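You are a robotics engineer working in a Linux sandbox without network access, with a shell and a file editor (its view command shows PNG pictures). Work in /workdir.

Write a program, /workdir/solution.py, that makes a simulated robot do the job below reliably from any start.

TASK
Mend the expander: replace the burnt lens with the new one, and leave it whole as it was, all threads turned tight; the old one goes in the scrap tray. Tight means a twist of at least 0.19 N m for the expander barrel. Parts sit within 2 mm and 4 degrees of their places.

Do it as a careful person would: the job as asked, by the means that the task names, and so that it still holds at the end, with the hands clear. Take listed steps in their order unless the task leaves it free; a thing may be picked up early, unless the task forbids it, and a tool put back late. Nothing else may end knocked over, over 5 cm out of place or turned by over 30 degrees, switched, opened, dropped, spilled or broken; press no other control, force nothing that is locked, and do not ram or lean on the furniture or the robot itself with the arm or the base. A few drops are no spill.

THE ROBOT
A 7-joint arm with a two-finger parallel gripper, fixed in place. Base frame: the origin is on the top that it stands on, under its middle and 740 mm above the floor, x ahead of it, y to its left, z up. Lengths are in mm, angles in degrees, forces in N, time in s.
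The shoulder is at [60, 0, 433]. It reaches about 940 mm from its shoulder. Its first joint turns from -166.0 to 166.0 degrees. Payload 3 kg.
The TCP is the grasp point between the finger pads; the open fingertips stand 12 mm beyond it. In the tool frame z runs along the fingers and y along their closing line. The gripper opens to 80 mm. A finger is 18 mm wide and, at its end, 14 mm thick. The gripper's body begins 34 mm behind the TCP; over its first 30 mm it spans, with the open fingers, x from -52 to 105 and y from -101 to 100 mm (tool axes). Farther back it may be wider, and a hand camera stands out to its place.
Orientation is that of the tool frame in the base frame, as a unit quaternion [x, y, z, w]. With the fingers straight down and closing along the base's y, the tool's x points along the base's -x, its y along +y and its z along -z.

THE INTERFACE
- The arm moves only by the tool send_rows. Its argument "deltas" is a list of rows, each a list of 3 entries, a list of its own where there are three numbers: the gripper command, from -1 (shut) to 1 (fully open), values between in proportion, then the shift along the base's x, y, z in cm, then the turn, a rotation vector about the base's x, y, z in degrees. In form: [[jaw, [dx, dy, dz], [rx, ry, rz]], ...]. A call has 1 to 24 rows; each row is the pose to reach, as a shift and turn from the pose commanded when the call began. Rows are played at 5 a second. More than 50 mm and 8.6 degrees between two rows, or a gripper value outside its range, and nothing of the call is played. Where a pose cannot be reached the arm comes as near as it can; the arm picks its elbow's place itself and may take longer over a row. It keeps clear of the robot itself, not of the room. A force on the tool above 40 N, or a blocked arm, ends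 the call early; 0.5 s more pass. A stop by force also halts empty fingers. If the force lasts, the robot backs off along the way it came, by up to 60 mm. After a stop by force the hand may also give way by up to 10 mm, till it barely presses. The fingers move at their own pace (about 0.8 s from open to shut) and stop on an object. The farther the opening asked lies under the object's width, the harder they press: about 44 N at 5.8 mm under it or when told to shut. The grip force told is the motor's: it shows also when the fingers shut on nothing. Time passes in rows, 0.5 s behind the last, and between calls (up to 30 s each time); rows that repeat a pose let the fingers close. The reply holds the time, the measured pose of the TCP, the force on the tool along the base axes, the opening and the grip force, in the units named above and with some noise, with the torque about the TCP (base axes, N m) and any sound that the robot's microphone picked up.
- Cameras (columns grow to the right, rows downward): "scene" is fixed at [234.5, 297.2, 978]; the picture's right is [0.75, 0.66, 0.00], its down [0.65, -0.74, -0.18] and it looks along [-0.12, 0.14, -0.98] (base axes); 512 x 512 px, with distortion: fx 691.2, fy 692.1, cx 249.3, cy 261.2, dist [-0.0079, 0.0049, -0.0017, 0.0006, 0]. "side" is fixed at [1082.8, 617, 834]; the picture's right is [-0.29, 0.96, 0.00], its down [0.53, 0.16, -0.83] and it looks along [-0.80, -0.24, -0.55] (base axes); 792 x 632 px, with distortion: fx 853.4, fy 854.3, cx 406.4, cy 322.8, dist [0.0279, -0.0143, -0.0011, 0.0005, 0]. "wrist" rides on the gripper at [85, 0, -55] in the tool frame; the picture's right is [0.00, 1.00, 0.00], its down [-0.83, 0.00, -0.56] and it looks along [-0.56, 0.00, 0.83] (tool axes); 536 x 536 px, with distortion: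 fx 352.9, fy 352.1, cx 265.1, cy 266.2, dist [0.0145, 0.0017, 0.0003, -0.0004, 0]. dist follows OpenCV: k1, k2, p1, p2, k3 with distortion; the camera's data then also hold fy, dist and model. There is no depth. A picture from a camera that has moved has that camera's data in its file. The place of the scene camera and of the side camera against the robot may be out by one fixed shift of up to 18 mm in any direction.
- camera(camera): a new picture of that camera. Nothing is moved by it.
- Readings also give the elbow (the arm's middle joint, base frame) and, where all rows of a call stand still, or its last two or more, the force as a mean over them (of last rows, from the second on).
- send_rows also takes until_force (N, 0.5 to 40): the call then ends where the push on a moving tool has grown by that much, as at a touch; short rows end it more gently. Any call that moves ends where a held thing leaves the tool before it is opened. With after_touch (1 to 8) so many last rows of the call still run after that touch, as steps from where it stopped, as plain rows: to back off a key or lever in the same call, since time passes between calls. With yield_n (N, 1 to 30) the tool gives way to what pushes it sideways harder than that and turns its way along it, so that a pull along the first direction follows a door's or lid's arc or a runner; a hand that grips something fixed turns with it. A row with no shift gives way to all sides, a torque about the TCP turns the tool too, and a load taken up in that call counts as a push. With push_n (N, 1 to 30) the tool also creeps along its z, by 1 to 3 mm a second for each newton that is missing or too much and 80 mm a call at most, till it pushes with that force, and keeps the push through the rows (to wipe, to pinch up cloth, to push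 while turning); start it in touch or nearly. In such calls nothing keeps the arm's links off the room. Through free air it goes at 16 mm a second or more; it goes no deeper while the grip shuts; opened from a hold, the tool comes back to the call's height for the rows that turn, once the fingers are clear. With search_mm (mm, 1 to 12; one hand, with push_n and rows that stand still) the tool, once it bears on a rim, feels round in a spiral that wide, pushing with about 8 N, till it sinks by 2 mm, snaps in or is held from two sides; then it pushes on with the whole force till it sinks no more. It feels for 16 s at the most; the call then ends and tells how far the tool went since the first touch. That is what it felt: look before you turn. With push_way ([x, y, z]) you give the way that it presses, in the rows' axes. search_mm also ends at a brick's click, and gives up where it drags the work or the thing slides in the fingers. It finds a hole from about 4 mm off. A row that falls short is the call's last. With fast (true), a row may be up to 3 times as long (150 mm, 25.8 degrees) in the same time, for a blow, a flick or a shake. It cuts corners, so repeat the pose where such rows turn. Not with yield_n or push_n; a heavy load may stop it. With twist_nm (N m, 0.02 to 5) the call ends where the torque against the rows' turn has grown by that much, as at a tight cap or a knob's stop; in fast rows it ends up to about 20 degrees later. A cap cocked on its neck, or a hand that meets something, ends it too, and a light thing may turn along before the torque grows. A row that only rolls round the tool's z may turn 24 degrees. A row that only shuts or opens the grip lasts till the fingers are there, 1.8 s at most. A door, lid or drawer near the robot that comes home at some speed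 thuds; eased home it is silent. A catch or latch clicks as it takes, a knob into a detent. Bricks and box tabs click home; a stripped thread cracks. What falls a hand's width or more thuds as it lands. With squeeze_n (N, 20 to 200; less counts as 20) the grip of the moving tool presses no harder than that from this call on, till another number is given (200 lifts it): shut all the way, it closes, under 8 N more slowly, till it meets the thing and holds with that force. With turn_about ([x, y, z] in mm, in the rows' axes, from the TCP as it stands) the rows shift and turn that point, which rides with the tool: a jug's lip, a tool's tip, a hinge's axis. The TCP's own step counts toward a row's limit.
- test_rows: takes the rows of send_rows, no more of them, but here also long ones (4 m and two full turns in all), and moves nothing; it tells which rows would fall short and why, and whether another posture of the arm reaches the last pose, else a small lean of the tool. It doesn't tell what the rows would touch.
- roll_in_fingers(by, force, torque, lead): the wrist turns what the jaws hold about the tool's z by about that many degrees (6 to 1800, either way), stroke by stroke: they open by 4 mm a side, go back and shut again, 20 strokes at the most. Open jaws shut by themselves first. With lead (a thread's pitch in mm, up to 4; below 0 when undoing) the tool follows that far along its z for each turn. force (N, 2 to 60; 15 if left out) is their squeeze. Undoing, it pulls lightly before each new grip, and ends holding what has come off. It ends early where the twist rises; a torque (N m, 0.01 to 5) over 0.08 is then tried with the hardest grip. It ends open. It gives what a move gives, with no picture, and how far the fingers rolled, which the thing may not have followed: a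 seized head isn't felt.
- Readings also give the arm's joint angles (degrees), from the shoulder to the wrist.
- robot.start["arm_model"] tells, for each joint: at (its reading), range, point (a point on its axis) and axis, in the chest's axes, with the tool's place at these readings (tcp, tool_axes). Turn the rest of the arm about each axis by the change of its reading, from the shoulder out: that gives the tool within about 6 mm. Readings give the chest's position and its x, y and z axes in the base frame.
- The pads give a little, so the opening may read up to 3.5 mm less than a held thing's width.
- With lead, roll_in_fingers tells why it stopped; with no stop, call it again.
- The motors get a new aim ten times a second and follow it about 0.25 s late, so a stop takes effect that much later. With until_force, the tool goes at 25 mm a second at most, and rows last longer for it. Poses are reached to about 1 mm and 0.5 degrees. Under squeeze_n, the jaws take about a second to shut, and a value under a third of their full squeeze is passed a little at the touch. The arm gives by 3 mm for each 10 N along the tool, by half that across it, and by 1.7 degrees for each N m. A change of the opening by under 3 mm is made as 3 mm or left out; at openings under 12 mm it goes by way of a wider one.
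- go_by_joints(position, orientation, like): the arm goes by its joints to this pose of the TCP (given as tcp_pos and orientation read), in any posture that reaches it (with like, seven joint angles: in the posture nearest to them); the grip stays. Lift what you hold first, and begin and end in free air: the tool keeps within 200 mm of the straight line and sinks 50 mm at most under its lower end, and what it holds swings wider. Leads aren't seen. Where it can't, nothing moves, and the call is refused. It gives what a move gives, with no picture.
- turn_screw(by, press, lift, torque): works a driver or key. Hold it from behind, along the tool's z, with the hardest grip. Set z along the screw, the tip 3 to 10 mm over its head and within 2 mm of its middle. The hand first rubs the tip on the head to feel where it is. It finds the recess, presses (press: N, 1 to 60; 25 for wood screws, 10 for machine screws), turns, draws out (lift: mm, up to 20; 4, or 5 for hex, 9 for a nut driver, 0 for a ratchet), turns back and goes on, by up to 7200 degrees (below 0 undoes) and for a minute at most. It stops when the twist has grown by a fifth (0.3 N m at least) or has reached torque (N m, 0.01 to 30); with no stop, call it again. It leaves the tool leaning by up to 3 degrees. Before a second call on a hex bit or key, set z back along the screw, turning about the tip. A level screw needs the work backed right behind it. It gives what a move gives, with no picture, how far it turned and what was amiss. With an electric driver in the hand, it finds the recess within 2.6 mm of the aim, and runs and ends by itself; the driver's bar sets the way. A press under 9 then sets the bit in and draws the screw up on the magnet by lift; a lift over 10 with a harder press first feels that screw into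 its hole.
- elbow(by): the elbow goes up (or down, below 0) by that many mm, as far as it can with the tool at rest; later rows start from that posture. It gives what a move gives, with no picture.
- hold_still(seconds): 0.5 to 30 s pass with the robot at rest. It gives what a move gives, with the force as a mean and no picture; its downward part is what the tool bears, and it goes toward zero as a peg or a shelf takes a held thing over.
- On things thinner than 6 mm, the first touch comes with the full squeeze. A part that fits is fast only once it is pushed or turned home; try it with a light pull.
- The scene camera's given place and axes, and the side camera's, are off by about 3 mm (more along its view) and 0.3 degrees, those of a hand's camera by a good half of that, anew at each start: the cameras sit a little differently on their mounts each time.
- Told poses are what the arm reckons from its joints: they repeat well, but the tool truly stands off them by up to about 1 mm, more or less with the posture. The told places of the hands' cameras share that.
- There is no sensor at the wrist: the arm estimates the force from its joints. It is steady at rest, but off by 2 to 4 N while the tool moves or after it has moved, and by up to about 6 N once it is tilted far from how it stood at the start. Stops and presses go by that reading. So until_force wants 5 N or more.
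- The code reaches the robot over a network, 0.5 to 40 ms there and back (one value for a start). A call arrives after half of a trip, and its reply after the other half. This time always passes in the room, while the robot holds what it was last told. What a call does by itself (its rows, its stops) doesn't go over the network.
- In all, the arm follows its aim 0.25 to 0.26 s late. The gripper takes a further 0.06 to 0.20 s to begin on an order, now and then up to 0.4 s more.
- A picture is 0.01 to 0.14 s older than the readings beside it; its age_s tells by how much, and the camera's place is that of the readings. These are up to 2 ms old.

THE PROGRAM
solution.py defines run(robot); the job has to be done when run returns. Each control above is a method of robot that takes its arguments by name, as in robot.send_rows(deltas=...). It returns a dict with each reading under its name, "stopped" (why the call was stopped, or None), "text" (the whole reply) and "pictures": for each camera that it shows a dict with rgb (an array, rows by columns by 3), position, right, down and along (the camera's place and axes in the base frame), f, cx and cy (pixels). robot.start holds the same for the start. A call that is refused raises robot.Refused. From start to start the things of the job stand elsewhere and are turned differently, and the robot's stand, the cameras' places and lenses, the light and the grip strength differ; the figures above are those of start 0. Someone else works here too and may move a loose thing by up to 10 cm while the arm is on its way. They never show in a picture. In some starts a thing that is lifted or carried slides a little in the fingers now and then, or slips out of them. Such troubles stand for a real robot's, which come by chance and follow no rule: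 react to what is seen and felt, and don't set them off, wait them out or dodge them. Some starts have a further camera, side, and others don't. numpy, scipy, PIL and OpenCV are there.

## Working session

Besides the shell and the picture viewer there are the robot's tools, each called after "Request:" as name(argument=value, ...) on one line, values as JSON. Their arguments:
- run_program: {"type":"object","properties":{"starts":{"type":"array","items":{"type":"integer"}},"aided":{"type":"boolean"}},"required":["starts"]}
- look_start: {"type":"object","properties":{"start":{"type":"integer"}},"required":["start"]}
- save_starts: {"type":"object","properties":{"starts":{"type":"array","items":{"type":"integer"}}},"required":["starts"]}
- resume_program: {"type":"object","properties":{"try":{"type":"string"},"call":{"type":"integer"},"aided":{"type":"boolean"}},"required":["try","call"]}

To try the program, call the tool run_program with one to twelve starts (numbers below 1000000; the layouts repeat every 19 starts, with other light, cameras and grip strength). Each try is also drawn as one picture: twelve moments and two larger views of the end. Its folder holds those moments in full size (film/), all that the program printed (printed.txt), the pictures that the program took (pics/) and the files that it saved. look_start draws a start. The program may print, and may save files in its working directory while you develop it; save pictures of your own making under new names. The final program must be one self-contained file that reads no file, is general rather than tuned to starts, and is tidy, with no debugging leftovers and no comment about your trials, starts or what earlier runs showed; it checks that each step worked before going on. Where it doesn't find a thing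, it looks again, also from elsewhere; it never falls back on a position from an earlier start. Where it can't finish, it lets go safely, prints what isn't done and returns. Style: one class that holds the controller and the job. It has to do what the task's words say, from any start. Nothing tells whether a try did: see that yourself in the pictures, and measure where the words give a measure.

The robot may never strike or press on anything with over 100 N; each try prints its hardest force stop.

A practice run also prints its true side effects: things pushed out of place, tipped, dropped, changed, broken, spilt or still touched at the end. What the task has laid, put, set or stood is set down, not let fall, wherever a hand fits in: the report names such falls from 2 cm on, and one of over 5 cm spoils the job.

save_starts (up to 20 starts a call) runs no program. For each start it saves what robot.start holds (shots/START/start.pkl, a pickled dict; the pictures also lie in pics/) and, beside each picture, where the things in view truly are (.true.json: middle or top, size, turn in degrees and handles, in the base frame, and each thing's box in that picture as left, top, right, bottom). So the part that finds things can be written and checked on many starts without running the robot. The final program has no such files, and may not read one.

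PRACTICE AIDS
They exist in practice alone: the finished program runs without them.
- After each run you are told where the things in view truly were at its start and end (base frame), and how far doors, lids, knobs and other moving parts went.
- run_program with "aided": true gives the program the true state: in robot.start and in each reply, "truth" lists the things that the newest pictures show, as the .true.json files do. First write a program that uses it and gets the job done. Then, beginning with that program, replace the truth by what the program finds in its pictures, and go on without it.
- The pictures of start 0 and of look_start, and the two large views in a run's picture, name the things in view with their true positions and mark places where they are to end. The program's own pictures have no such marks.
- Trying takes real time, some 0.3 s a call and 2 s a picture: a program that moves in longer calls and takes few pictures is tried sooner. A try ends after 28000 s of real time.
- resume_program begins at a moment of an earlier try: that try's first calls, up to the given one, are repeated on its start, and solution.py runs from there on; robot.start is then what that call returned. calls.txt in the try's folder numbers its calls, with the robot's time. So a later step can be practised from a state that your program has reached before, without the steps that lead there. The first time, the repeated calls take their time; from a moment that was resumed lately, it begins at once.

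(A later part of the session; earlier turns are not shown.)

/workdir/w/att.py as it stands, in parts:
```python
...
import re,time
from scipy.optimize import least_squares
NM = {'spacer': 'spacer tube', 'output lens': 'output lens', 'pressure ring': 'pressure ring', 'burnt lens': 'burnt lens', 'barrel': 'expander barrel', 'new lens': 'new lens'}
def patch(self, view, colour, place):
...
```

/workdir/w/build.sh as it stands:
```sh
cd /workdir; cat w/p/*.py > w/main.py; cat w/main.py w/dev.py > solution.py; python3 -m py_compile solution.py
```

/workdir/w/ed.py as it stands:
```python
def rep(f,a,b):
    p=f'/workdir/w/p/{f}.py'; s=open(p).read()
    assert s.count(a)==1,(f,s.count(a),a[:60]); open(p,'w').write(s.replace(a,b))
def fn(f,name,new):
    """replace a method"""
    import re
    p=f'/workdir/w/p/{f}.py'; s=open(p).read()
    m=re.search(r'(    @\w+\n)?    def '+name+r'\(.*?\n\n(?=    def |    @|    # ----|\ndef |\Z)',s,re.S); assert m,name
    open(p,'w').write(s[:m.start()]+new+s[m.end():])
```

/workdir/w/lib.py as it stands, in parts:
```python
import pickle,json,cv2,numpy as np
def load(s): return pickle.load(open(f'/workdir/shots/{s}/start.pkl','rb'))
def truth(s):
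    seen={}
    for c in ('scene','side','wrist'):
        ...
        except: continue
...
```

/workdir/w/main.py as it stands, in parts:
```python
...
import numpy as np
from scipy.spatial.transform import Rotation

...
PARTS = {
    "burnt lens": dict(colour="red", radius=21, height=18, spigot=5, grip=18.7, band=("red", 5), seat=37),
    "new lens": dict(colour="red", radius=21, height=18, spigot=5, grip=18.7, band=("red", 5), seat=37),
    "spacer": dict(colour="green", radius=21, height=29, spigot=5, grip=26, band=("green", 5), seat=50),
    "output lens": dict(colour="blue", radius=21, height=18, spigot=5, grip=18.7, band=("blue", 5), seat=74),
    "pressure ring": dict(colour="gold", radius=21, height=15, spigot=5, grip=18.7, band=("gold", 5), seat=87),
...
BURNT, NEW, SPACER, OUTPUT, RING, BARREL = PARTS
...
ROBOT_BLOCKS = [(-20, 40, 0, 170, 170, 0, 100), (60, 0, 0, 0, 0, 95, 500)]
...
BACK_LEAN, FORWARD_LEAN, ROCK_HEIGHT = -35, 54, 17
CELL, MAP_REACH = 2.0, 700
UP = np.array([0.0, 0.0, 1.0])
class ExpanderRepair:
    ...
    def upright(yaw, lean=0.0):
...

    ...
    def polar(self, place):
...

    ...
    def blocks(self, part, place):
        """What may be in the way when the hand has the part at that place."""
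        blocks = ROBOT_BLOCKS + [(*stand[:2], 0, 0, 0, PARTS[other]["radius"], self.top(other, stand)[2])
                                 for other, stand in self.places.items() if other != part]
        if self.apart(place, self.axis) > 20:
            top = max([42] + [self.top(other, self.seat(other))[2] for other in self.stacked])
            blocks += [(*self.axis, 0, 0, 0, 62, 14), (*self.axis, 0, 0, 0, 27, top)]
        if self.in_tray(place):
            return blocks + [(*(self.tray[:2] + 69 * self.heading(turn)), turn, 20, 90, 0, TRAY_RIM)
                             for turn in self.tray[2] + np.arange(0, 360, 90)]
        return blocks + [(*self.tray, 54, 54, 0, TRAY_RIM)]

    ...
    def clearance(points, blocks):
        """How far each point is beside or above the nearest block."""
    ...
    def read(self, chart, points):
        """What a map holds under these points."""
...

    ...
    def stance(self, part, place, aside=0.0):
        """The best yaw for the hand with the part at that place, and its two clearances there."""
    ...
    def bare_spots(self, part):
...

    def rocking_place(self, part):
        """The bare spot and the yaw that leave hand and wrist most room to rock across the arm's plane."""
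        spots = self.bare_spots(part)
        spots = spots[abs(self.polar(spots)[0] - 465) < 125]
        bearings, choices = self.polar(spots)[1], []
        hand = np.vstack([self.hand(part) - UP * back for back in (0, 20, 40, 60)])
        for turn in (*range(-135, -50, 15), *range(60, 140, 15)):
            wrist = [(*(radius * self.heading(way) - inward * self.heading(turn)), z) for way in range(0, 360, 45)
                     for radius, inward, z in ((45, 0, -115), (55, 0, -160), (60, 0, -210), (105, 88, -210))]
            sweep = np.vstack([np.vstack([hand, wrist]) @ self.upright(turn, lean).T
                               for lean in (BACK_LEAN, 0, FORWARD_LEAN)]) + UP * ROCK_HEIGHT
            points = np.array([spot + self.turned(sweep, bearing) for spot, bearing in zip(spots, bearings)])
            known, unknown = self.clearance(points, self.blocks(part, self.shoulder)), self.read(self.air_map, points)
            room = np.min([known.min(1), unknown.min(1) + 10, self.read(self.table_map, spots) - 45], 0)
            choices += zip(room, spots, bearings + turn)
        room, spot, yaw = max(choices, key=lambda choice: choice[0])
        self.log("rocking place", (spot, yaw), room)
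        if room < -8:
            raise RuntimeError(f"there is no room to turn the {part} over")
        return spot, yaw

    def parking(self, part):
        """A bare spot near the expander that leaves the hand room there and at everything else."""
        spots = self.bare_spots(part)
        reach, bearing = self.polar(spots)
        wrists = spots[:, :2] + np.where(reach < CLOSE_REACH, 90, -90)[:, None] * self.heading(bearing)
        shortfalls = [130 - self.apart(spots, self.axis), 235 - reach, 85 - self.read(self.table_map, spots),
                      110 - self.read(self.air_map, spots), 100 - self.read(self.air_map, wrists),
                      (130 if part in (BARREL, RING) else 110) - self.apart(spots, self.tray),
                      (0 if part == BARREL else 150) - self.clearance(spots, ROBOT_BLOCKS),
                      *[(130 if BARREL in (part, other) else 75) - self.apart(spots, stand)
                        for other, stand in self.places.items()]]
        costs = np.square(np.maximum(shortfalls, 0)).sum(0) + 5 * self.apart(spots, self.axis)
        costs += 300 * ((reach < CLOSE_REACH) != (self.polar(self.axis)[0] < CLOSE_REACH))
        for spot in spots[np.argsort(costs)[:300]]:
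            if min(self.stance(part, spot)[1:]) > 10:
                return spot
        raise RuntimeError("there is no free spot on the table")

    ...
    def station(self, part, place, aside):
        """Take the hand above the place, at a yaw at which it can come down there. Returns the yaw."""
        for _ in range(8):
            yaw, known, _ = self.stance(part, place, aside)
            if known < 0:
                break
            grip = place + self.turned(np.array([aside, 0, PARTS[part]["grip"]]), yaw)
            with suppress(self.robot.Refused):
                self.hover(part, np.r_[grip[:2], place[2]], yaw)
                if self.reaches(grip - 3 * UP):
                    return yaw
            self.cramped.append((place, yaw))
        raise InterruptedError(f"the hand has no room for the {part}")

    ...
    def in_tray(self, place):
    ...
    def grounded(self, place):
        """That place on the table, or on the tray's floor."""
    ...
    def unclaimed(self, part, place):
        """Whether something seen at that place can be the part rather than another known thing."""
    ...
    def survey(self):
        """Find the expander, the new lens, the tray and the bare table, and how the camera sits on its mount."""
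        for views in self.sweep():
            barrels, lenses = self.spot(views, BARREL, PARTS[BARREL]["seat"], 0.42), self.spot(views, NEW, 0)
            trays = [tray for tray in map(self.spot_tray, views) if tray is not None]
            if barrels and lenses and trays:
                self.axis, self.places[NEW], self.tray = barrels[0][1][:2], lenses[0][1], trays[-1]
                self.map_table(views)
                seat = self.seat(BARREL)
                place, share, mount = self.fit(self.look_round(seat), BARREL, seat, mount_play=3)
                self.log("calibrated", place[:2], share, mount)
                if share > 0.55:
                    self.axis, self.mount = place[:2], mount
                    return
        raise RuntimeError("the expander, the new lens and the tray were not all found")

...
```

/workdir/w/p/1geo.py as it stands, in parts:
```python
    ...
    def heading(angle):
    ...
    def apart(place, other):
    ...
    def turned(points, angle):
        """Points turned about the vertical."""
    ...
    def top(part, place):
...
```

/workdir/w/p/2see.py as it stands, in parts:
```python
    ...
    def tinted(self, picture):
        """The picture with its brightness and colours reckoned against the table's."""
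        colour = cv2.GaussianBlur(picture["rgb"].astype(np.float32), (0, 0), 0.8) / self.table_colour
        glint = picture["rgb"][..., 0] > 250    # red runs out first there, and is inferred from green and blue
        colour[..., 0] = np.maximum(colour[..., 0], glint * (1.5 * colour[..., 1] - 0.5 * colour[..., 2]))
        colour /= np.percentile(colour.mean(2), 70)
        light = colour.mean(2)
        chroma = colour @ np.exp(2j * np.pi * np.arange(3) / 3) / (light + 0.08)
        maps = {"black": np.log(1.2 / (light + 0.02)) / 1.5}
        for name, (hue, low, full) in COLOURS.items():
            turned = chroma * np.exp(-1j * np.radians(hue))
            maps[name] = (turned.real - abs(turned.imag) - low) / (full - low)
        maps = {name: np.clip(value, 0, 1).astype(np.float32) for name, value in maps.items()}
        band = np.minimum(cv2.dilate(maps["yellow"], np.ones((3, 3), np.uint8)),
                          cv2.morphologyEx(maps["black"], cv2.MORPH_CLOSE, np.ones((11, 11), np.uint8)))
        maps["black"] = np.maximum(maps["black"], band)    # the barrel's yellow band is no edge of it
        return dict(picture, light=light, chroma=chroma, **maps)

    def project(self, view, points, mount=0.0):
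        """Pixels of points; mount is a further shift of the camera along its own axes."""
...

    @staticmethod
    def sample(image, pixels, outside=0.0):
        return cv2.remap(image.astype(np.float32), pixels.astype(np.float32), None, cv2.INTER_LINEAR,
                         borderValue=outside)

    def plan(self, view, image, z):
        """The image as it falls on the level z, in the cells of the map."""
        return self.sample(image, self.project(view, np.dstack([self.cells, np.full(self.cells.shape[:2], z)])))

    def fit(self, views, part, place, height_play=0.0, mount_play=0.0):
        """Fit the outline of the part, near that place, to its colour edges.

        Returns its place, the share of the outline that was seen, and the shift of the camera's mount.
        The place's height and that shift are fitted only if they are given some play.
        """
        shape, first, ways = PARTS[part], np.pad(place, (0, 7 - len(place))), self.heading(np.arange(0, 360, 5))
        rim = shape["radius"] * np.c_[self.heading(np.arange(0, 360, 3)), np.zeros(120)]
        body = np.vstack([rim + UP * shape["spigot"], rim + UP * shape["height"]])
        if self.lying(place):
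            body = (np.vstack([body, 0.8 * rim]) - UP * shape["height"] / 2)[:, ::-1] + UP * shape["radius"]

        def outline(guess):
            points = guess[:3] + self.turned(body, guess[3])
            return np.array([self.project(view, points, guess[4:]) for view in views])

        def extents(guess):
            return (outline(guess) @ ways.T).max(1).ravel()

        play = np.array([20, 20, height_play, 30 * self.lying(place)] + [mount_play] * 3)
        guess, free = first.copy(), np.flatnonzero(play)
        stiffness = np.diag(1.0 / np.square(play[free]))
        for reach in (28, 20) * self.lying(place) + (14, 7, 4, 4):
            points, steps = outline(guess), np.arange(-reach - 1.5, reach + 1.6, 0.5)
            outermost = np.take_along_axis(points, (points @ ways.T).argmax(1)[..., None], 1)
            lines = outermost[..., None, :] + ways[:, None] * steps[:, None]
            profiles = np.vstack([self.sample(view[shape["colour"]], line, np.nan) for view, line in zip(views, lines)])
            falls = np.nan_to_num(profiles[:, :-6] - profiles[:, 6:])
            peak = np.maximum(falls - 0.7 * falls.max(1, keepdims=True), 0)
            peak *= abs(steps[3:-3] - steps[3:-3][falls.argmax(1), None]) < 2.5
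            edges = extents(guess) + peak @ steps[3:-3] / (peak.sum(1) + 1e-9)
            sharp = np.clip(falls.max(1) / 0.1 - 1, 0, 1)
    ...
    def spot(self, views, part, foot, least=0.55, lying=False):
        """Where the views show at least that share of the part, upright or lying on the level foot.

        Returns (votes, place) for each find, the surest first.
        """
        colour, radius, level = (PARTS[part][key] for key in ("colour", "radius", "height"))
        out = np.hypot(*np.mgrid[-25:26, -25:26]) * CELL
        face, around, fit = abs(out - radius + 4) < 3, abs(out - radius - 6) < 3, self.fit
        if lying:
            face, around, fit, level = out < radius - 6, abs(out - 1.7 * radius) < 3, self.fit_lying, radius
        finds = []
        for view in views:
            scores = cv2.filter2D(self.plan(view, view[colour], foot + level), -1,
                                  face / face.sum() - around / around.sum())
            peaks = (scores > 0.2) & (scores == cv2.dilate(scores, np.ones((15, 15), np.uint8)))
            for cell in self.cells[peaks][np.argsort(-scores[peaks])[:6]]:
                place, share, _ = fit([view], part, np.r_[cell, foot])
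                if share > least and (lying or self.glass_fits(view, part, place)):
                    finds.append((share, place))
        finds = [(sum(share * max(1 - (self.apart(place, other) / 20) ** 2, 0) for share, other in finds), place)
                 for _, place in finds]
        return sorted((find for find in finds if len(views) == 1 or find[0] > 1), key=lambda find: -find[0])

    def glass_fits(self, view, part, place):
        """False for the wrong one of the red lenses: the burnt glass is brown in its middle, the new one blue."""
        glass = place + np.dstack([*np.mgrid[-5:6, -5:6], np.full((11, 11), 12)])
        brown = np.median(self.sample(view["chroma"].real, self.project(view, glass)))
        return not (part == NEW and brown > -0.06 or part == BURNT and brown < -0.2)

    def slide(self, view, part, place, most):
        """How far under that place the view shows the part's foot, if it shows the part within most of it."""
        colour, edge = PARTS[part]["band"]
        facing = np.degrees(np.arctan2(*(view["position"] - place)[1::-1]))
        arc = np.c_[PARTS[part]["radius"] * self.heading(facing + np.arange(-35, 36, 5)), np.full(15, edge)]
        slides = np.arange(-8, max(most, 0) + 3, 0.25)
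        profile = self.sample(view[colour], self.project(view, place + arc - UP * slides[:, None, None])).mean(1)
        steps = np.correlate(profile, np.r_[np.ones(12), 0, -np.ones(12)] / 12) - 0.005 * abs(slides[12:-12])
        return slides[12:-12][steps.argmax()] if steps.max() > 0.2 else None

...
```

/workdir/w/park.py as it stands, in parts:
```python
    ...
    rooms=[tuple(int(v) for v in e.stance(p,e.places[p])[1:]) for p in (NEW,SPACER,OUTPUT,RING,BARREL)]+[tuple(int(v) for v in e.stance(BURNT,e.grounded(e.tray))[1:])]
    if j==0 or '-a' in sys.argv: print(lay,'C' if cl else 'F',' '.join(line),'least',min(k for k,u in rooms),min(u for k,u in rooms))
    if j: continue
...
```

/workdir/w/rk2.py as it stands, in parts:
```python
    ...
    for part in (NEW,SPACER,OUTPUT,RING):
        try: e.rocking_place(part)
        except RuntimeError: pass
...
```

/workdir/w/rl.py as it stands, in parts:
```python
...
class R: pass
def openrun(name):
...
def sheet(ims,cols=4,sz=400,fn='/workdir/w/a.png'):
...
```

```bash
cd /workdir/w; cp p_v4/2see.py p/2see.py; cp p_v4/1geo.py p/1geo.py; python3 - <<'E'
from ed import *
rep('2see','''        colour /= np.percentile(colour.mean(2), 70)
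''','''        glint = picture["rgb"][..., 0] > 250    # red runs out first there, and is inferred from green and blue
        colour[..., 0] = np.maximum(colour[..., 0], glint * (1.5 * colour[..., 1] - 0.5 * colour[..., 2]))
        colour /= np.percentile(colour.mean(2), 70)
''')
rep('0head','from scipy.spatial','from scipy.optimize import least_squares\nfrom scipy.spatial')
rep('2see','''    def glass_fits(self''','''    @staticmethod
    def patches(image):
        """The outlines of the patches where the image is bright, as rows of pixels."""
        mask = cv2.morphologyEx((image > 0.55).astype(np.uint8), cv2.MORPH_OPEN, np.ones((3, 3), np.uint8))
        return [contour[:, 0] for contour in cv2.findContours(mask, cv2.RETR_EXTERNAL, cv2.CHAIN_APPROX_NONE)[0]]

    def fit_lying(self, views, part, place):
        """Fit the part, on its side near that place, to the patches of its colour.

        Returns the place under its middle, the share of the outline that was seen, and the heading of its top.
        """
        shape, ways = PARTS[part], self.heading(np.arange(0, 360, 10))
        radius, half = shape["radius"], shape["height"] / 2
        body = np.vstack([np.c_[np.full(len(ways), along), size * ways] for along, size in
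                          ((-half, radius - 4), (shape["spigot"] - half, radius), (half, radius))]) + UP * radius
        edges = []
        for view in views:
            middle = self.project(view, place + UP * radius)
            patch = max(self.patches(view[shape["colour"]]), default=np.zeros((1, 2)),
                        key=lambda patch: min(len(patch) / 6, 30) - self.apart(patch, middle).mean())
            edges.append((patch @ ways.T).max(0) + 0.5)

        def misses(guess):
            points = np.r_[guess[:2], place[2]] + self.turned(body, guess[2])
            return np.ravel([(self.project(view, points) @ ways.T).max(0) - edge for view, edge in zip(views, edges)])

        best = min((least_squares(misses, np.r_[place[:2], way], loss="cauchy", x_scale=(1, 1, 3), ftol=1e-3)
                    for way in range(0, 360, 45)), key=lambda fit: fit.cost)
        return np.r_[best.x[:2], place[2]], np.mean(abs(best.fun) < 2), best.x[2]

    def spot_lying(self, views, part):
        """Where the views show the part on its side on the table, as (share, place) for each find."""
        finds = []
        for view in views:
            for patch in self.patches(self.plan(view, view[PARTS[part]["colour"]], PARTS[part]["radius"])):
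                place = self.grounded(self.cells[patch[:, 1], patch[:, 0]].mean(0))
                if 4 < len(patch) * CELL / PARTS[part]["radius"] < 16 and self.unclaimed(part, place):
                    place, share, _ = self.fit_lying([view], part, place)
                    finds.append((share, place))
        return [find for find in finds if find[0] > LEAST]

    def glass_fits(self''')
E
cd ..; sh w/build.sh; cd w; cat > ly.py <<'E'
from rl import *
import time, builtins
builtins.LEAST=0.0
NM = {'spacer': 'spacer tube', 'output lens': 'output lens', 'pressure ring': 'pressure ring', 'burnt lens': 'burnt lens', 'barrel': 'expander barrel', 'new lens': 'new lens'}
for run in sys.argv[1:]:
    e,P=openrun(run); e.tray=np.array([2000,2000,0.]); e.unclaimed=lambda *a:True
    for part,nm in NM.items():
        ks=[k for k in sorted(P) if nm in P[k]['shown'] and abs(P[k]['truth'][nm]['tilt']-90)<4 and 0<P[k]['truth'][nm]['centre'][2]<30]
        out=[]
        for k in ks[:10]:
            v=e.tinted(P[k]); T=P[k]['truth'][nm]; c=np.array(T['centre'],float); t=time.time()
            f=e.spot_lying([v],part); tt=time.time()-t
            near=[(s,p) for s,p in f if e.apart(p,c)<15]
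            best=(0,0,0)
            if near: p,s,w=e.fit_lying([v],part,near[0][1]); best=(s,e.apart(p,c),(w-T['yaw']+180)%360-180)
            far=max([s for s,p in f if e.apart(p,c)>25],default=0)
            out.append('h%d:%.2f/%.0f/%.0f'%(np.linalg.norm(v['position']-c)/10,*best)+(' f%.1f'%far if far>0.3 else ''))
        if ks: print(run,part,' | '.join(out),'t%.1f'%tt)
E
python3 ly.py 072_start197 070_start3 052_start0 052_start13 052_start2 052_start4 052_start5 052_start7
```

```text
072_start197 spacer h20:0.47/2/-86 | h32:0.47/6/-0 | h33:0.92/5/-81 | h51:0.64/6/93 | h56:0.00/0/0 f0.6 | h49:0.56/4/91 | h54:0.56/8/92 f0.7 | h32:0.47/6/-0 | h33:0.89/4/-82 | h51:0.61/6/93 t0.1
070_start3 spacer h19:0.72/1/-85 | h19:0.61/1/-92 | h32:0.61/3/86 | h30:0.56/6/-93 | h31:0.00/0/0 | h46:0.67/6/89 | h47:0.67/5/88 | h50:0.61/5/90 f0.6 | h52:0.50/10/-42 | h47:0.67/5/90 t0.1
052_start0 spacer h51:0.78/5/172 f0.4 | h47:0.69/3/-89 | h46:0.67/1/-91 | h23:0.61/1/88 | h19:0.58/3/91 | h19:0.64/1/89 | h19:0.67/0/90 | h21:0.58/1/89 | h18:0.50/2/89 | h17:0.61/2/89 t0.1
052_start13 barrel h45:0.83/2/90 f0.6 | h45:0.78/2/-90 f0.5 | h48:0.69/1/90 f0.5 | h22:0.53/1/91 f0.7 | h18:0.00/0/0 f0.4 | h18:0.53/1/-89 | h18:0.50/2/-89 f0.4 t0.5
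052_start2 spacer h46:0.64/3/-90 | h47:0.69/2/89 | h50:0.75/7/-172 f0.6 | h23:0.53/1/-102 | h19:0.53/1/-84 | h19:0.56/1/-104 | h19:0.61/1/-88 | h24:0.47/1/-108 | h19:0.53/1/-77 | h20:0.58/3/92 t0.1
052_start2 output lens h46:0.69/3/-81 | h47:0.56/1/101 f0.5 | h51:0.58/3/108 f0.8 | h22:0.67/2/88 | h18:0.58/1/-88 | h18:0.64/0/-92 | h19:0.53/5/-77 | h23:0.78/2/86 | h19:0.64/1/93 | h19:1.00/1/-90 t0.1
052_start4 output lens h50:0.64/2/-90 | h49:0.69/5/76 f0.6 | h52:0.61/5/-110 f0.7 | h29:0.58/2/-92 | h24:0.50/7/77 | h26:0.58/3/-93 | h20:0.53/4/91 | h23:0.53/2/91 | h19:0.42/6/74 | h19:0.53/1/-88 t0.2
052_start5 spacer h46:0.58/4/-98 f0.4 | h47:0.56/5/85 f0.5 | h51:0.64/8/-107 f0.6 | h23:0.42/4/-92 f0.4 | h19:0.53/7/-14 | h19:0.42/5/-87 f0.4 | h19:0.42/7/-92 | h23:0.56/5/-175 f0.5 | h18:0.61/5/-15 | h19:0.39/1/-75 f0.4 t0.2
052_start5 output lens h46:0.00/0/0 | h47:0.00/0/0 | h52:0.00/0/0 | h22:0.00/0/0 | h19:0.39/9/-114 | h18:0.53/3/102 | h18:0.00/0/0 | h23:0.53/2/104 | h19:0.00/0/0 | h19:0.53/2/104 t0.1
052_start5 pressure ring h46:0.00/0/0 f0.8 | h47:0.00/0/0 f0.6 | h52:0.00/0/0 | h22:0.61/5/80 f0.8 | h20:0.00/0/0 | h18:0.58/1/-90 f0.6 | h18:0.72/1/-90 | h23:0.61/3/99 f0.8 | h19:0.00/0/0 | h19:0.67/1/-89 f0.5 t0.3
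052_start7 spacer h50:0.64/1/-79 | h46:0.72/1/-77 | h46:0.67/1/92 | h23:0.42/1/-104 | h19:0.47/6/-92 | h19:0.39/2/-106 | h19:0.56/1/-92 | h23:0.42/2/-112 | h19:0.39/2/-66 | h19:0.42/2/-113 t0.1
052_start7 output lens h50:0.58/1/-78 | h46:0.00/0/0 | h46:0.00/0/0 | h22:0.53/3/-103 | h18:0.50/2/-78 | h18:0.47/2/77 | h19:0.42/5/111 | h23:0.53/3/-106 | h19:0.47/2/-74 | h19:0.50/2/-106 t0.1
052_start7 pressure ring h50:0.75/5/88 | h46:0.00/0/0 f0.6 | h46:0.00/0/0 | h22:0.61/3/81 | h18:0.75/0/-92 | h18:0.58/1/-90 f0.3 | h20:0.00/0/0 f0.4 | h23:0.64/2/80 | h18:0.78/0/-90 | h18:0.67/1/-91 t0.3
```

```bash
cd /workdir/w; cat > t.py <<'E'
from rl import *
NM = {'spacer': 'spacer tube', 'output lens': 'output lens', 'pressure ring': 'pressure ring', 'burnt lens': 'burnt lens', 'barrel': 'expander barrel', 'new lens': 'new lens'}
ims=[]
for run,part,idx in (('072_start197',SPACER,(0,)),('070_start3',SPACER,(0,)),('052_start0',SPACER,(4,6)),('052_start13',BARREL,(3,5)),('052_start4',OUTPUT,(4,8))):
    e,P=openrun(run); nm=NM[part]; e.tray=np.array([2000,2000,0.])
    ks=[k for k in sorted(P) if nm in P[k]['shown'] and abs(P[k]['truth'][nm]['tilt']-90)<4 and 0<P[k]['truth'][nm]['centre'][2]<30]
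    for i in idx:
        k=ks[i]; v=e.tinted(P[k]); T=P[k]['truth'][nm]; c=np.array(T['centre'],float); px=e.project(v,c); d=np.linalg.norm(v['position']-c); h=int(353/d*2.0*PARTS[part]['radius'])
        p,s,w=e.fit_lying([v],part,np.r_[c[:2],0])
        shape=PARTS[part]; ways=e.heading(np.arange(0,360,10)); radius, half = shape["radius"], shape["height"] / 2
        body = np.vstack([np.c_[np.full(len(ways), along), size * ways] for along, size in ((-half, radius - 4), (shape["spigot"] - half, radius), (half, radius))]) + UP * radius
        q=e.project(v,p+e.turned(body,w)); S=330/(2*h)
        im=cv2.resize(cv2.getRectSubPix(v['rgb'],(2*h,2*h),tuple(px.astype(float))),(330,330))
        for x,y in (q-px+h)*S: cv2.circle(im,(int(x),int(y)),1,(255,255,0),-1)
        for patch in e.patches(v[shape['colour']]):
            for x,y in (patch-px+h)*S: cv2.circle(im,(int(x),int(y)),1,(255,0,0),-1)
        ims+=[('%s %.2f'%(T.get('size'),s),im)]
sheet(ims,4,330)
E
python3 t.py
```

```text
(no output)
```

View /workdir/w/a.png

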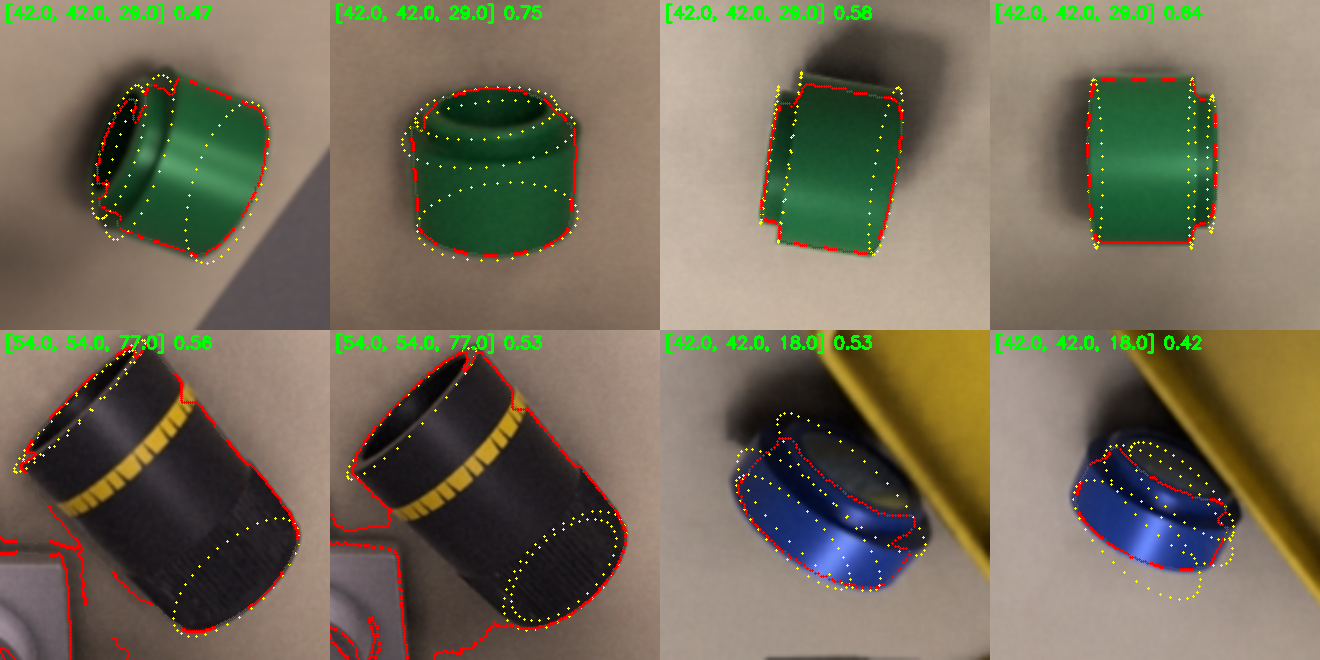

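```bash
cd /workdir/w; sed -i 's/(image > 0.55)/(image > THR)/' p/2see.py; sed -i 's/np.mean(abs(best.fun) < 2)/np.mean(abs(best.fun) < TOL)/' p/2see.py; (cd ..; sh w/build.sh); cat > ly2.py <<'E'
from rl import *
import re,time, builtins
NM = {'spacer': 'spacer tube', 'output lens': 'output lens', 'pressure ring': 'pressure ring', 'burnt lens': 'burnt lens', 'barrel': 'expander barrel', 'new lens': 'new lens'}
builtins.TOL=3
for s in (0,2,4,5,7,9,12,13,16):
    r=f'052_start{s}'; e,P=openrun(r); tr=open(f'/workdir/runs/{r}/trace.txt').read()
    for m in re.finditer(r'examined (\D+) (\d+)',tr):
        part,n=m.group(1),int(m.group(2)); views=[e.tinted(P[k]) for k in (n-6,n-4,n-2,n)]; T=P[n]['truth'][NM[part]]; c=np.array(T['centre'],float)
        pl=np.r_[c[:2]+[3,-3],0]; out=[]
        for thr in (0.15,0.3,0.55,0.7):
            builtins.THR=thr; t=time.time(); p,sh,w=e.fit_lying(views,part,pl); out.append('%.2f/%.1f/%.0f'%(sh,e.apart(p,c),(w-T['yaw']+180)%360-180))
        print(s,part[:8],'z',c[2],'tilt',T['tilt'],'up %.2f'%e.fit(views,part,pl,height_play=10)[1],' | '.join(out),'t%.1f'%(time.time()-t))
E
python3 ly2.py
```

```text
0 spacer z 21.0 tilt 90 up 0.42 0.99/0.8/90 | 0.97/0.7/90 | 0.82/0.5/90 | 0.72/0.6/90 t0.3
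0 output l z 19.0 tilt 180 up 0.74 0.60/2.5/-114 | 0.58/3.4/66 | 0.60/3.4/66 | 0.60/3.2/65 t0.3
0 pressure z 8.0 tilt 180 up 0.29 0.26/14.0/66 | 0.26/13.7/58 | 0.21/13.4/68 | 0.16/5.8/155 t0.2
2 spacer z 21.0 tilt 90 up 0.32 0.87/0.6/-91 | 0.74/0.5/-90 | 0.66/0.5/-88 | 0.59/0.5/-87 t0.2
2 output l z 21.0 tilt 90 up 0.26 0.92/0.5/-90 | 0.92/0.6/-90 | 0.85/0.6/-90 | 0.77/0.6/-90 t0.3
4 spacer z 15.0 tilt 180 up 0.63 0.49/0.9/36 | 0.51/3.2/-66 | 0.49/3.1/-60 | 0.43/3.1/-55 t0.2
4 output l z 21.0 tilt 90 up 0.19 0.76/1.2/87 | 0.69/1.2/87 | 0.63/1.6/90 | 0.59/2.0/93 t0.2
5 spacer z 21.0 tilt 90 up 0.26 0.63/1.1/-85 | 0.60/1.3/-84 | 0.43/0.5/-85 | 0.38/0.6/-86 t0.2
5 output l z 21.0 tilt 90 up 0.16 0.55/5.0/90 | 0.48/5.1/90 | 0.45/2.2/-76 | 0.46/2.2/-76 t0.3
5 pressure z 21.0 tilt 90 up 0.17 0.69/1.3/-91 | 0.70/0.9/-92 | 0.68/0.6/-91 | 0.59/0.4/-90 t0.2
7 spacer z 21.0 tilt 90 up 0.31 0.66/0.6/-87 | 0.61/0.6/-86 | 0.55/0.7/-86 | 0.52/1.0/-82 t0.2
7 output l z 21.0 tilt 90 up 0.20 0.55/4.7/90 | 0.53/4.8/91 | 0.44/2.2/-106 | 0.45/2.5/-106 t0.2
7 pressure z 21.0 tilt 90 up 0.13 0.38/1.3/-91 | 0.38/1.2/-90 | 0.36/0.9/-90 | 0.37/0.9/-89 t0.2
9 spacer z 15.0 tilt 0 up 0.17 0.22/4.2/-170 | 0.19/2.4/12 | 0.08/8.9/-49 | 0.06/121.1/140 t0.2
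9 output l z 33.0 tilt 0 up 0.19 0.20/4.1/51 | 0.22/5.9/60 | 0.22/7.1/-19 | 0.19/5.3/-132 t0.2
9 pressure z 45.0 tilt 0 up 0.05 0.28/11.4/121 | 0.28/11.4/121 | 0.30/10.9/17 | 0.30/11.2/121 t0.2
12 spacer z 15.0 tilt 180 up 0.61 0.48/0.9/111 | 0.54/3.8/-82 | 0.43/1.2/109 | 0.40/0.8/30 t0.2
12 output l z 9.0 tilt 0 up 0.68 0.40/2.4/9 | 0.40/2.4/7 | 0.43/6.0/-36 | 0.41/5.9/-36 t0.2
13 barrel z 27.0 tilt 90 up 0.16 0.08/8.1/-133 | 0.15/52.5/42 | 0.42/1.3/91 | 0.60/1.0/-90 t0.2
16 spacer z 15.0 tilt 0 up 0.19 0.15/2.9/93 | 0.14/5.4/171 | 0.08/9.5/-46 | 0.08/10.0/-52 t0.2
16 output l z 33.0 tilt 0 up 0.16 0.19/4.4/143 | 0.19/5.3/-37 | 0.17/7.1/160 | 0.12/6.3/-159 t0.2
16 pressure z 45.0 tilt 0 up 0.50 0.30/11.8/-11 | 0.31/11.7/-10 | 0.30/11.7/-9 | 0.31/11.6/-9 t0.2
```

```bash
cd /workdir/w; python3 - <<'E'
from ed import *
s=open('p/2see.py').read()
i=s.index('    @staticmethod\n    def patches'); j=s.index('    def glass_fits')
open('p/2see.py','w').write(s[:i]+s[j:])
rep('2see','''        Returns (votes, place) for each find, the surest first.
        """
        colour, radius, top =''','''        Returns (votes, place) for each find, the surest first.
        """
        colour, radius, top =''')
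rep('2see','''                    finds.append((share, place))
        finds = [(sum(share * max(1 - (self.apart(place, other) / 20) ** 2, 0) for share, other in finds), place)
                 for _, place in finds]
        return sorted((find for find in finds if len(views) == 1 or find[0] > 1), key=lambda find: -find[0])
''','''                    finds.append((share, place))
        return self.vote(finds, views)

    def vote(self, finds, views):
        """Add up the shares of the finds that agree. Of several views, more than one has to show a thing."""
        finds = [(sum(share * max(1 - (self.apart(place, other) / 20) ** 2, 0) for share, other in finds), place)
                 for _, place in finds]
        return sorted((find for find in finds if len(views) == 1 or find[0] > 1), key=lambda find: -find[0])
''')
rep('2see','''    def slide(self''','''    @staticmethod
    def patches(likeness, part):
        """The outlines of the patches of the part's colour, as rows of pixels. Shadows are blackish too."""
        mask = (likeness > (0.7 if part == BARREL else 0.2)).astype(np.uint8)
        mask = cv2.morphologyEx(mask, cv2.MORPH_OPEN, np.ones((3, 3), np.uint8))
        return [contour[:, 0] for contour in cv2.findContours(mask, cv2.RETR_EXTERNAL, cv2.CHAIN_APPROX_NONE)[0]]

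    def fit_lying(self, views, part, place):
        """Fit the part, on its side near that place, to the patches of its colour.

        Returns the place under its middle, the share of the outline that was seen, and the heading of its top.
        """
        shape, ways = PARTS[part], self.heading(np.arange(0, 360, 10))
        radius, half, edges = shape["radius"], shape["height"] / 2, []
        body = np.vstack([np.c_[np.full(len(ways), along), size * ways] for along, size in
                          ((-half, radius - 4), (shape["spigot"] - half, radius), (half, radius))]) + UP * radius
        for view in views:
            middle = self.project(view, place + UP * radius)
            patch = max(self.patches(view[shape["colour"]], part), default=np.zeros((1, 2)),
                        key=lambda patch: min(len(patch) / 5, 80) - self.apart(patch, middle).mean())
            edges.append((patch @ ways.T).max(0))

        def misses(guess):
            points = np.r_[guess[:2], place[2]] + self.turned(body, guess[2])
            return np.ravel([(self.project(view, points) @ ways.T).max(0) - edge for view, edge in zip(views, edges)])

        best = min((least_squares(misses, np.r_[place[:2], way], loss="cauchy", x_scale=(1, 1, 3), ftol=1e-3)
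                    for way in range(0, 360, 45)), key=lambda fit: fit.cost)
        place, way = np.r_[best.x[:2], place[2]], best.x[2]
        if part == BARREL:
            crest = place + self.turned(np.linspace([-half, 0, 2 * radius], [half, 0, 2 * radius], 40), way)
            band = sum(self.sample(view["yellow"], self.project(view, crest[None])) for view in views)
            way += 180 * (band.argmax() >= 20)
        return place, np.mean(abs(best.fun) < 3), way

    def spot_lying(self, views, part, foot):
        """Like spot, for a part on its side."""
        colour, radius, finds = PARTS[part]["colour"], PARTS[part]["radius"], []
        for view in views:
            for patch in self.patches(self.plan(view, view[colour], foot + radius), part):
                place = np.r_[self.cells[patch[:, 1], patch[:, 0]].mean(0), foot]
                if 3 < len(patch) * CELL / radius < 15 and self.unclaimed(part, place):
                    place, share, _ = self.fit_lying([view], part, place)
                    finds += [(share, place)] * (share > 0.55)
        return self.vote(finds, views)

    def slide(self''')
rep('2see','finds += [(share, place)] * (share > 0.55)','if share > 0.55:\n                        finds.append((share, place))')

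# room
rep('4room','''        blocks = ROBOT_BLOCKS + [(*stand[:2], 0, 0, 0, PARTS[other]["radius"], self.top(other, stand)[2])
                                 for other, stand in self.places.items() if other != part]
''','''        blocks = list(ROBOT_BLOCKS)
        for other, stand in self.places.items():
            radius = PARTS[other]["radius"]
            top = max(self.top(other, stand)[2], 2 * radius * (other in self.fallen))
            blocks += [(*stand[:2], 0, 0, 0, radius, top)] * (other != part)
''')
rep('4room','''            blocks += [(*stand[:2], 0, 0, 0, radius, top)] * (other != part)
''','''            if other != part:
                blocks.append((*stand[:2], 0, 0, 0, radius, top))
''')
fn('4room','rocking_place','''    def rocking_bulk(self, part, turn):
        """Balls (x, y, z, radius) that hand and wrist fill as they rock, with the TCP and the arm's plane at 0."""
        hand = np.vstack([self.hand(part) - UP * back for back in (0, 20, 40, 60)])
        balls, side = [], np.sign(turn)
        for lean, way in ((BACK_LEAN, -100 * side), (0, turn + 180), (FORWARD_LEAN, -45 * side)):
            wrist = 88 * self.heading(way)
            arm = [(0, 0, -115, 45), (0, 0, -160, 50), (0, 0, -220, 55), (*wrist, -207, 60),
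                   (*(wrist + 70 * self.heading(way + 90)), -207, 65)]
            local = np.vstack([np.c_[hand, np.zeros(len(hand))], arm])
            balls.append(np.c_[local[:, :3] @ self.upright(turn, lean).T, local[:, 3]])
        return np.vstack(balls)

    def rocking_place(self, part):
        """The bare spot and the yaw that leave hand and wrist most room to rock across the arm's plane."""
        spots = self.bare_spots(part)
        spots = spots[abs(self.polar(spots)[0] - 465) < 125]
        bearings, choices = self.polar(spots)[1], []
        for turn in (*range(-135, -50, 15), *range(60, 140, 15)):
            balls = self.rocking_bulk(part, turn)
            points = np.array([spot + self.turned(balls[:, :3] + UP * ROCK_HEIGHT, bearing)
                               for spot, bearing in zip(spots, bearings)])
            room = np.minimum(self.clearance(points, self.blocks(part, self.shoulder)),
                              self.read(self.air_map, points) + 10) - balls[:, 3]
            choices += zip(np.minimum(room.min(1), self.read(self.table_map, spots) - 45), spots, bearings + turn)
        room, spot, yaw = max(choices, key=lambda choice: choice[0])
        self.log("rocking place", (spot, yaw), room)
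        if room < -8:
            raise RuntimeError(f"there is no room to turn the {part} over")
        return spot, yaw

''')
rep('4room','''        spots = self.bare_spots(part)
        reach, bearing = self.polar(spots)
''','''        spots = self.bare_spots(part)
        for other, stand in self.places.items():
            hand = stand + UP * PARTS[other]["grip"] + self.hand(other) @ self.upright(self.stance(other, stand)[0]).T
            low = hand[hand[:, 2] < PARTS[part]["height"] + 8]
            if not self.in_tray(stand):
                spots = spots[np.all(self.apart(spots[:, None], low) > PARTS[part]["radius"] + 10, 1)]
        reach, bearing = self.polar(spots)
''')
E
cd ..; sh w/build.sh; cd w; python3 rk2.py; python3 park.py | cut -c1-90
```

```text
0  30(411,  75)  30(411,  75)  24(417,  75)  24(417,  75) t3.0
1  11(509, 120)  11(509, 120)  12(478, 105)  12(458,  90) t1.6
2   7(455,  90)   7(455,  90)   7(455,  90)   7(455,  90) t2.3
3  -6(502, 105)  -6(502, 105)   6(432, 105)   6(432, 105) t1.0
4  10(436,  60)  18(480, -60)  21(463,  75)  41(446,  75) t1.5
5  -3(498, 105)  -3(498, 105)  12(462,  90)  13(454, 135) t1.6
6 -14(353, -60)   1(544, 135)   1(544, 135)   1(544, 135) t0.8
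7 -12(415,  60) -12(415,  60) -12(415,  60)  -5(390,  60) t1.8
8  -5(344,  75)  -5(344,  75)  -5(344,  75)  -5(344,  75) t0.5
9   6(487,  90)  14(459, 120)  14(459, 120)  14(410,  75) t1.2
10  -4(412, -75)   1(366, 135)   5(464, -60)   9(399,  60) t1.0
11  -9(348, 120)   4(550, 105)   4(515,  90)   5(384,-120) t0.7
12  10(581, 135)  10(581, 135)  10(581, 135)   7(367,-135) t1.4
13  12(461, 120)  12(461, 120)  12(461, 120)  27(420,  90) t1.6
14  14(497, 105)  23(497, -60)  16(465, -90)  41(446,  75) t2.5
15  -3(514, 105)  11(390,  90)  14(465,  90)  19(407,  75) t1.2
16   8(480, 135)  18(500,  90)  18(500,  90)  30(443,  75) t1.5
17   5(519,  90)  15(493, -75)  17(474,  75)  17(474,  75) t2.2
18  -0(490, 105)  14(439, 120)  12(439, 120)  12(449,  90) t1.9
0 C 167 /t79 128*/t106 130*/t126 117*/t109 least 6 8
1 C 127 /t123 127*/t113 202*/t112 115*/t90 least 6 -2
2 C 175 /t92 127*/t170 120*/t105 214*/t112 least -2 4
3 C 158*/t152 246*/t102 278*/t72 196 /t62 least 6 14
4 C 128 /t118 127*/t148 124*/t167 180*/t148 least 3 -24
5 C 127*/t169 202*/t122 253*/t85 243*/t99 least 4 12
6 C 194*/t102 164 /t82 110*/t100 296*/t72 least 6 13
7 C 210*/t106 205*/t80 118*/t92 233*/t94 least 6 14
8 C 281*/t77 214 /t52 132*/t64 404*/t50 least 6 11
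9 C 174 /t72 216*/t80 112*/t120 225*/t97 least 6 4
10 C 144 /t105 188*/t116 262*/t96 192 /t76 least 5 6
11 C 127 /t118 161*/t100 216*/t80 275*/t78 least 6 8
12 F 127 /t146 137 /t118 126 /t122 192 /t88 least 6 -4
13 C 128 /t122 214*/t102 121*/t167 198*/t107 least 6 6
14 C 127 /t128 126*/t156 118*/t186 178*/t86 least 6 33
15 C 125 /t120 120 /t161 252*/t91 205*/t70 least 6 14
16 C 127 /t122 183*/t100 141*/t107 209*/t110 least 6 4
17 C 127 /t122 122*/t101 142*/t171 203*/t102 least 6 13
18 C 126 /t176 126*/t110 195 /t66 253*/t84 least 6 20
```

```bash
cd /workdir/w; sed -i "s/print(lay,'C' if cl else 'F',' '.join(line),'least',min(k for k,u in rooms),min(u for k,u in rooms))/print(lay,j,'C' if cl else 'F',' '.join(line),rooms)/" park.py; python3 park.py -a | awk '$1==2 || $1==4 || $1==5' | cut -c1-190
```

```text
2 0 C 175 /t92 127*/t170 120*/t105 214*/t112 [(-2, 121), (18, 15), (14, 49), (15, 84), (49, 131), (6, 4)]
4 0 C 128 /t118 127*/t148 124*/t167 180*/t148 [(3, -24), (15, 56), (15, 64), (13, 116), (31, 141), (6, -4)]
4 1 C 128 /t120 127*/t165 135*/t136 189*/t140 [(3, -25), (16, 43), (12, 115), (16, 66), (31, 142), (6, -4)]
5 0 C 127*/t169 202*/t122 253*/t85 243*/t99 [(4, 12), (26, 16), (17, 17), (23, 26), (31, 78), (6, 26)]
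5 1 C 127*/t154 190*/t131 240*/t93 249*/t98 [(5, 14), (30, 18), (17, 39), (16, 36), (31, 59), (6, 31)]
```

```bash
cd /workdir/w; python3 - <<'E'
from ed import *
rep('4room','''            hand = stand + UP * PARTS[other]["grip"] + self.hand(other) @ self.upright(self.stance(other, stand)[0]).T
            low = hand[hand[:, 2] < PARTS[part]["height"] + 8]
            if not self.in_tray(stand):
                spots = spots[np.all(self.apart(spots[:, None], low) > PARTS[part]["radius"] + 10, 1)]
''','''            spots = spots[self.apart(spots, stand) > (138 if part == BARREL else 72)]
''')
rep('4room','''        for other, stand in self.places.items():
            spots = spots[''','''        for stand in self.places.values():
            spots = spots[''')
rep('4room','''                      *[(130 if BARREL in (part, other) else 75) - self.apart(spots, stand)
                        for other, stand in self.places.items()]]
''','''                      *[130 - self.apart(spots, stand) for other, stand in self.places.items() if other == BARREL]]
''')
rep('4room','if room < -8:','if room < -15:')
rep('5move','if known < 0:','if known < -8:')
E
cd ..; sh w/build.sh; cd w; python3 park.py -a | cut -c1-150
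```

```text
0 0 C 167 /t79 128*/t106 144*/t117 112*/t117 [(16, 84), (15, 20), (17, 17), (18, 14), (15, 83), (6, 8)]
0 1 C 166 /t77 130*/t107 121*/t118 122*/t111 [(17, 73), (16, 13), (10, 19), (18, 12), (15, 79), (6, 4)]
1 0 C 127 /t123 127*/t113 195*/t122 115*/t90 [(16, 24), (16, 33), (15, 68), (12, 53), (31, 156), (6, -2)]
1 1 C 127 /t120 133*/t135 189*/t119 119*/t90 [(16, 21), (11, 30), (16, 80), (16, 42), (31, 174), (6, 4)]
2 0 C 180 /t92 127*/t170 108 /t113 206*/t112 [(-2, 121), (17, 12), (13, 41), (5, 67), (45, 123), (6, 4)]
3 0 C 175*/t152 246*/t102 204 /t62 286*/t72 [(21, 180), (31, 20), (16, 123), (27, 14), (37, 58), (6, 76)]
3 1 C 176*/t150 245*/t106 197 /t70 127*/t75 [(19, 32), (18, 20), (17, 95), (27, 12), (29, 60), (6, 79)]
4 0 C 128 /t118 127*/t148 126*/t169 188*/t142 [(3, -24), (16, 40), (14, 70), (9, 116), (31, 141), (6, -4)]
4 1 C 128 /t120 127*/t165 127*/t146 189*/t140 [(3, -25), (16, 38), (11, 114), (14, 65), (31, 142), (6, -4)]
5 0 C 127*/t169 202*/t122 253*/t85 243*/t99 [(4, 12), (26, 16), (17, 17), (23, 26), (31, 78), (6, 26)]
5 1 C 126*/t180 122*/t101 192*/t111 230*/t99 [(5, 14), (16, 58), (15, 49), (9, 33), (20, 93), (5, 4)]
6 0 C 208*/t92 164 /t82 110*/t100 310*/t63 [(14, 16), (17, 35), (11, 18), (15, 64), (39, 71), (6, 13)]
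6 1 C 185*/t145 165 /t86 110*/t102 199*/t64 [(13, 189), (14, 194), (12, 48), (16, 162), (37, 50), (3, 44)]
7 0 C 210*/t106 205*/t80 118*/t92 233*/t94 [(15, 59), (17, 14), (16, 38), (19, 27), (37, 16), (6, 62)]
7 1 C 213*/t104 164 /t84 203*/t84 265*/t62 [(15, 103), (16, 37), (15, 90), (15, 142), (37, 16), (6, 22)]
8 0 C 107*/t89 239*/t92 312*/t63 205 /t52 [(16, 95), (21, 163), (27, 17), (23, 28), (18, 18), (5, 11)]
9 0 C 167 /t78 235*/t80 229*/t89 297*/t66 [(15, 27), (23, 16), (20, 18), (14, 49), (15, 77), (6, 4)]
10 0 C 155 /t94 182*/t106 240*/t106 112*/t97 [(16, 78), (10, 13), (16, 17), (15, 89), (36, 57), (5, 6)]
10 1 C 155 /t94 182*/t106 239*/t106 311*/t64 [(15, 67), (22, 15), (16, 18), (15, 91), (36, 51), (6, 6)]
11 0 C 127 /t118 161*/t100 216*/t80 275*/t78 [(12, 8), (26, 16), (14, 119), (14, 134), (31, 151), (6, 34)]
11 1 C 127 /t120 212*/t70 274*/t78 180*/t88 [(13, 10), (15, 22), (24, 16), (19, 96), (31, 165), (6, 34)]
12 0 F 127 /t146 137 /t118 126 /t122 200 /t78 [(15, 6), (27, 68), (18, 21), (18, 131), (36, 106), (6, -4)]
12 1 F 127 /t121 126 /t176 126 /t117 181 /t100 [(14, 8), (18, 97), (16, 16), (13, 71), (48, 140), (6, -4)]
13 0 C 128 /t122 221*/t92 188*/t118 234*/t94 [(17, 42), (28, 16), (17, 16), (18, 54), (31, 116), (6, 6)]
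13 1 C 127 /t120 208*/t100 188*/t115 274*/t80 [(19, 40), (42, 16), (15, 14), (16, 59), (31, 104), (6, 14)]
14 0 C 127 /t128 126*/t166 169*/t96 169*/t134 [(17, 30), (31, 41), (17, 125), (11, 149), (31, 144), (6, 33)]
14 1 C 127 /t120 124*/t170 118*/t188 188*/t100 [(15, 38), (16, 86), (13, 88), (5, 100), (31, 158), (6, 28)]
15 0 C 125 /t120 111 /t175 262*/t84 208*/t63 [(17, 60), (15, 110), (28, 16), (13, 106), (31, 74), (6, 53)]
15 1 C 125 /t120 110 /t169 262*/t85 208*/t64 [(16, 61), (15, 111), (15, 13), (13, 116), (31, 67), (6, 53)]
16 0 C 127 /t122 183*/t100 184*/t103 215*/t122 [(11, 113), (16, 44), (16, 14), (18, 127), (31, 155), (6, 4)]
16 1 C 128 /t118 159*/t110 195*/t115 204*/t120 [(12, 80), (15, 48), (23, 16), (18, 149), (31, 151), (6, 2)]
17 0 C 127 /t122 122*/t101 142*/t171 203*/t102 [(6, 13), (17, 65), (16, 82), (15, 50), (31, 178), (6, 16)]
17 1 C 127 /t120 124*/t100 164*/t150 215*/t108 [(4, 12), (15, 34), (19, 68), (16, 50), (31, 180), (6, 14)]
18 0 C 126 /t176 126*/t110 195 /t66 253*/t84 [(24, 88), (42, 29), (16, 154), (18, 56), (31, 100), (6, 20)]
18 1 C 125 /t170 124*/t110 253*/t90 260*/t99 [(34, 19), (22, 12), (45, 15), (17, 57), (31, 96), (6, 15)]
```

```bash
cd /workdir/w; cat > t.py <<'E'
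from rl import *
M=pickle.load(open('maps19.pkl','rb')); m=M[2][0]
r=R(); r.start=load(2); e=ExpanderRepair(r); e.log=lambda *a:None
e.axis,e.places,e.tray=m['axis'],dict(m['places']),m['tray']; e.table_map=m['table_map'].astype(np.float32); e.air_map=m['air_map'].astype(np.float32)
for part in (BARREL,RING,OUTPUT,SPACER):
    e.stacked.remove(part); e.places[part]=e.parking(part)
print(e.axis,e.places)
for st in ([BURNT],[]):
    e.stacked=st; print(e.stance(NEW,e.places[NEW]))
e.__dict__.update(pickle.load(open('../runs/072_start192/state194.pkl','rb'))); e.places.pop(BARREL); e.places[BARREL]=e.parking(BARREL); print(e.places[BARREL], e.stance(NEW,e.places[NEW]))
E
python3 t.py
```

```text
[277.75  45.27] {'new lens': array([258.18, -27.67,   0.  ]), 'barrel': array([ 370.1 , -109.92,    0.  ]), 'pressure ring': array([400.1 ,  10.08,   0.  ]), 'output lens': array([380.1 ,  80.08,   0.  ]), 'spacer': array([470.1 , -29.92,   0.  ])}
(np.float64(52.02587729192718), np.float64(-2.299999999999997), np.float32(121.5))
(np.float64(-94.97412270807283), np.float64(4.3793737000939785), np.float32(87.9375))
[540.1  280.08   0.  ] (np.float64(79.85971064442398), np.float64(6.262110943937074), np.float32(119.84497))
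```

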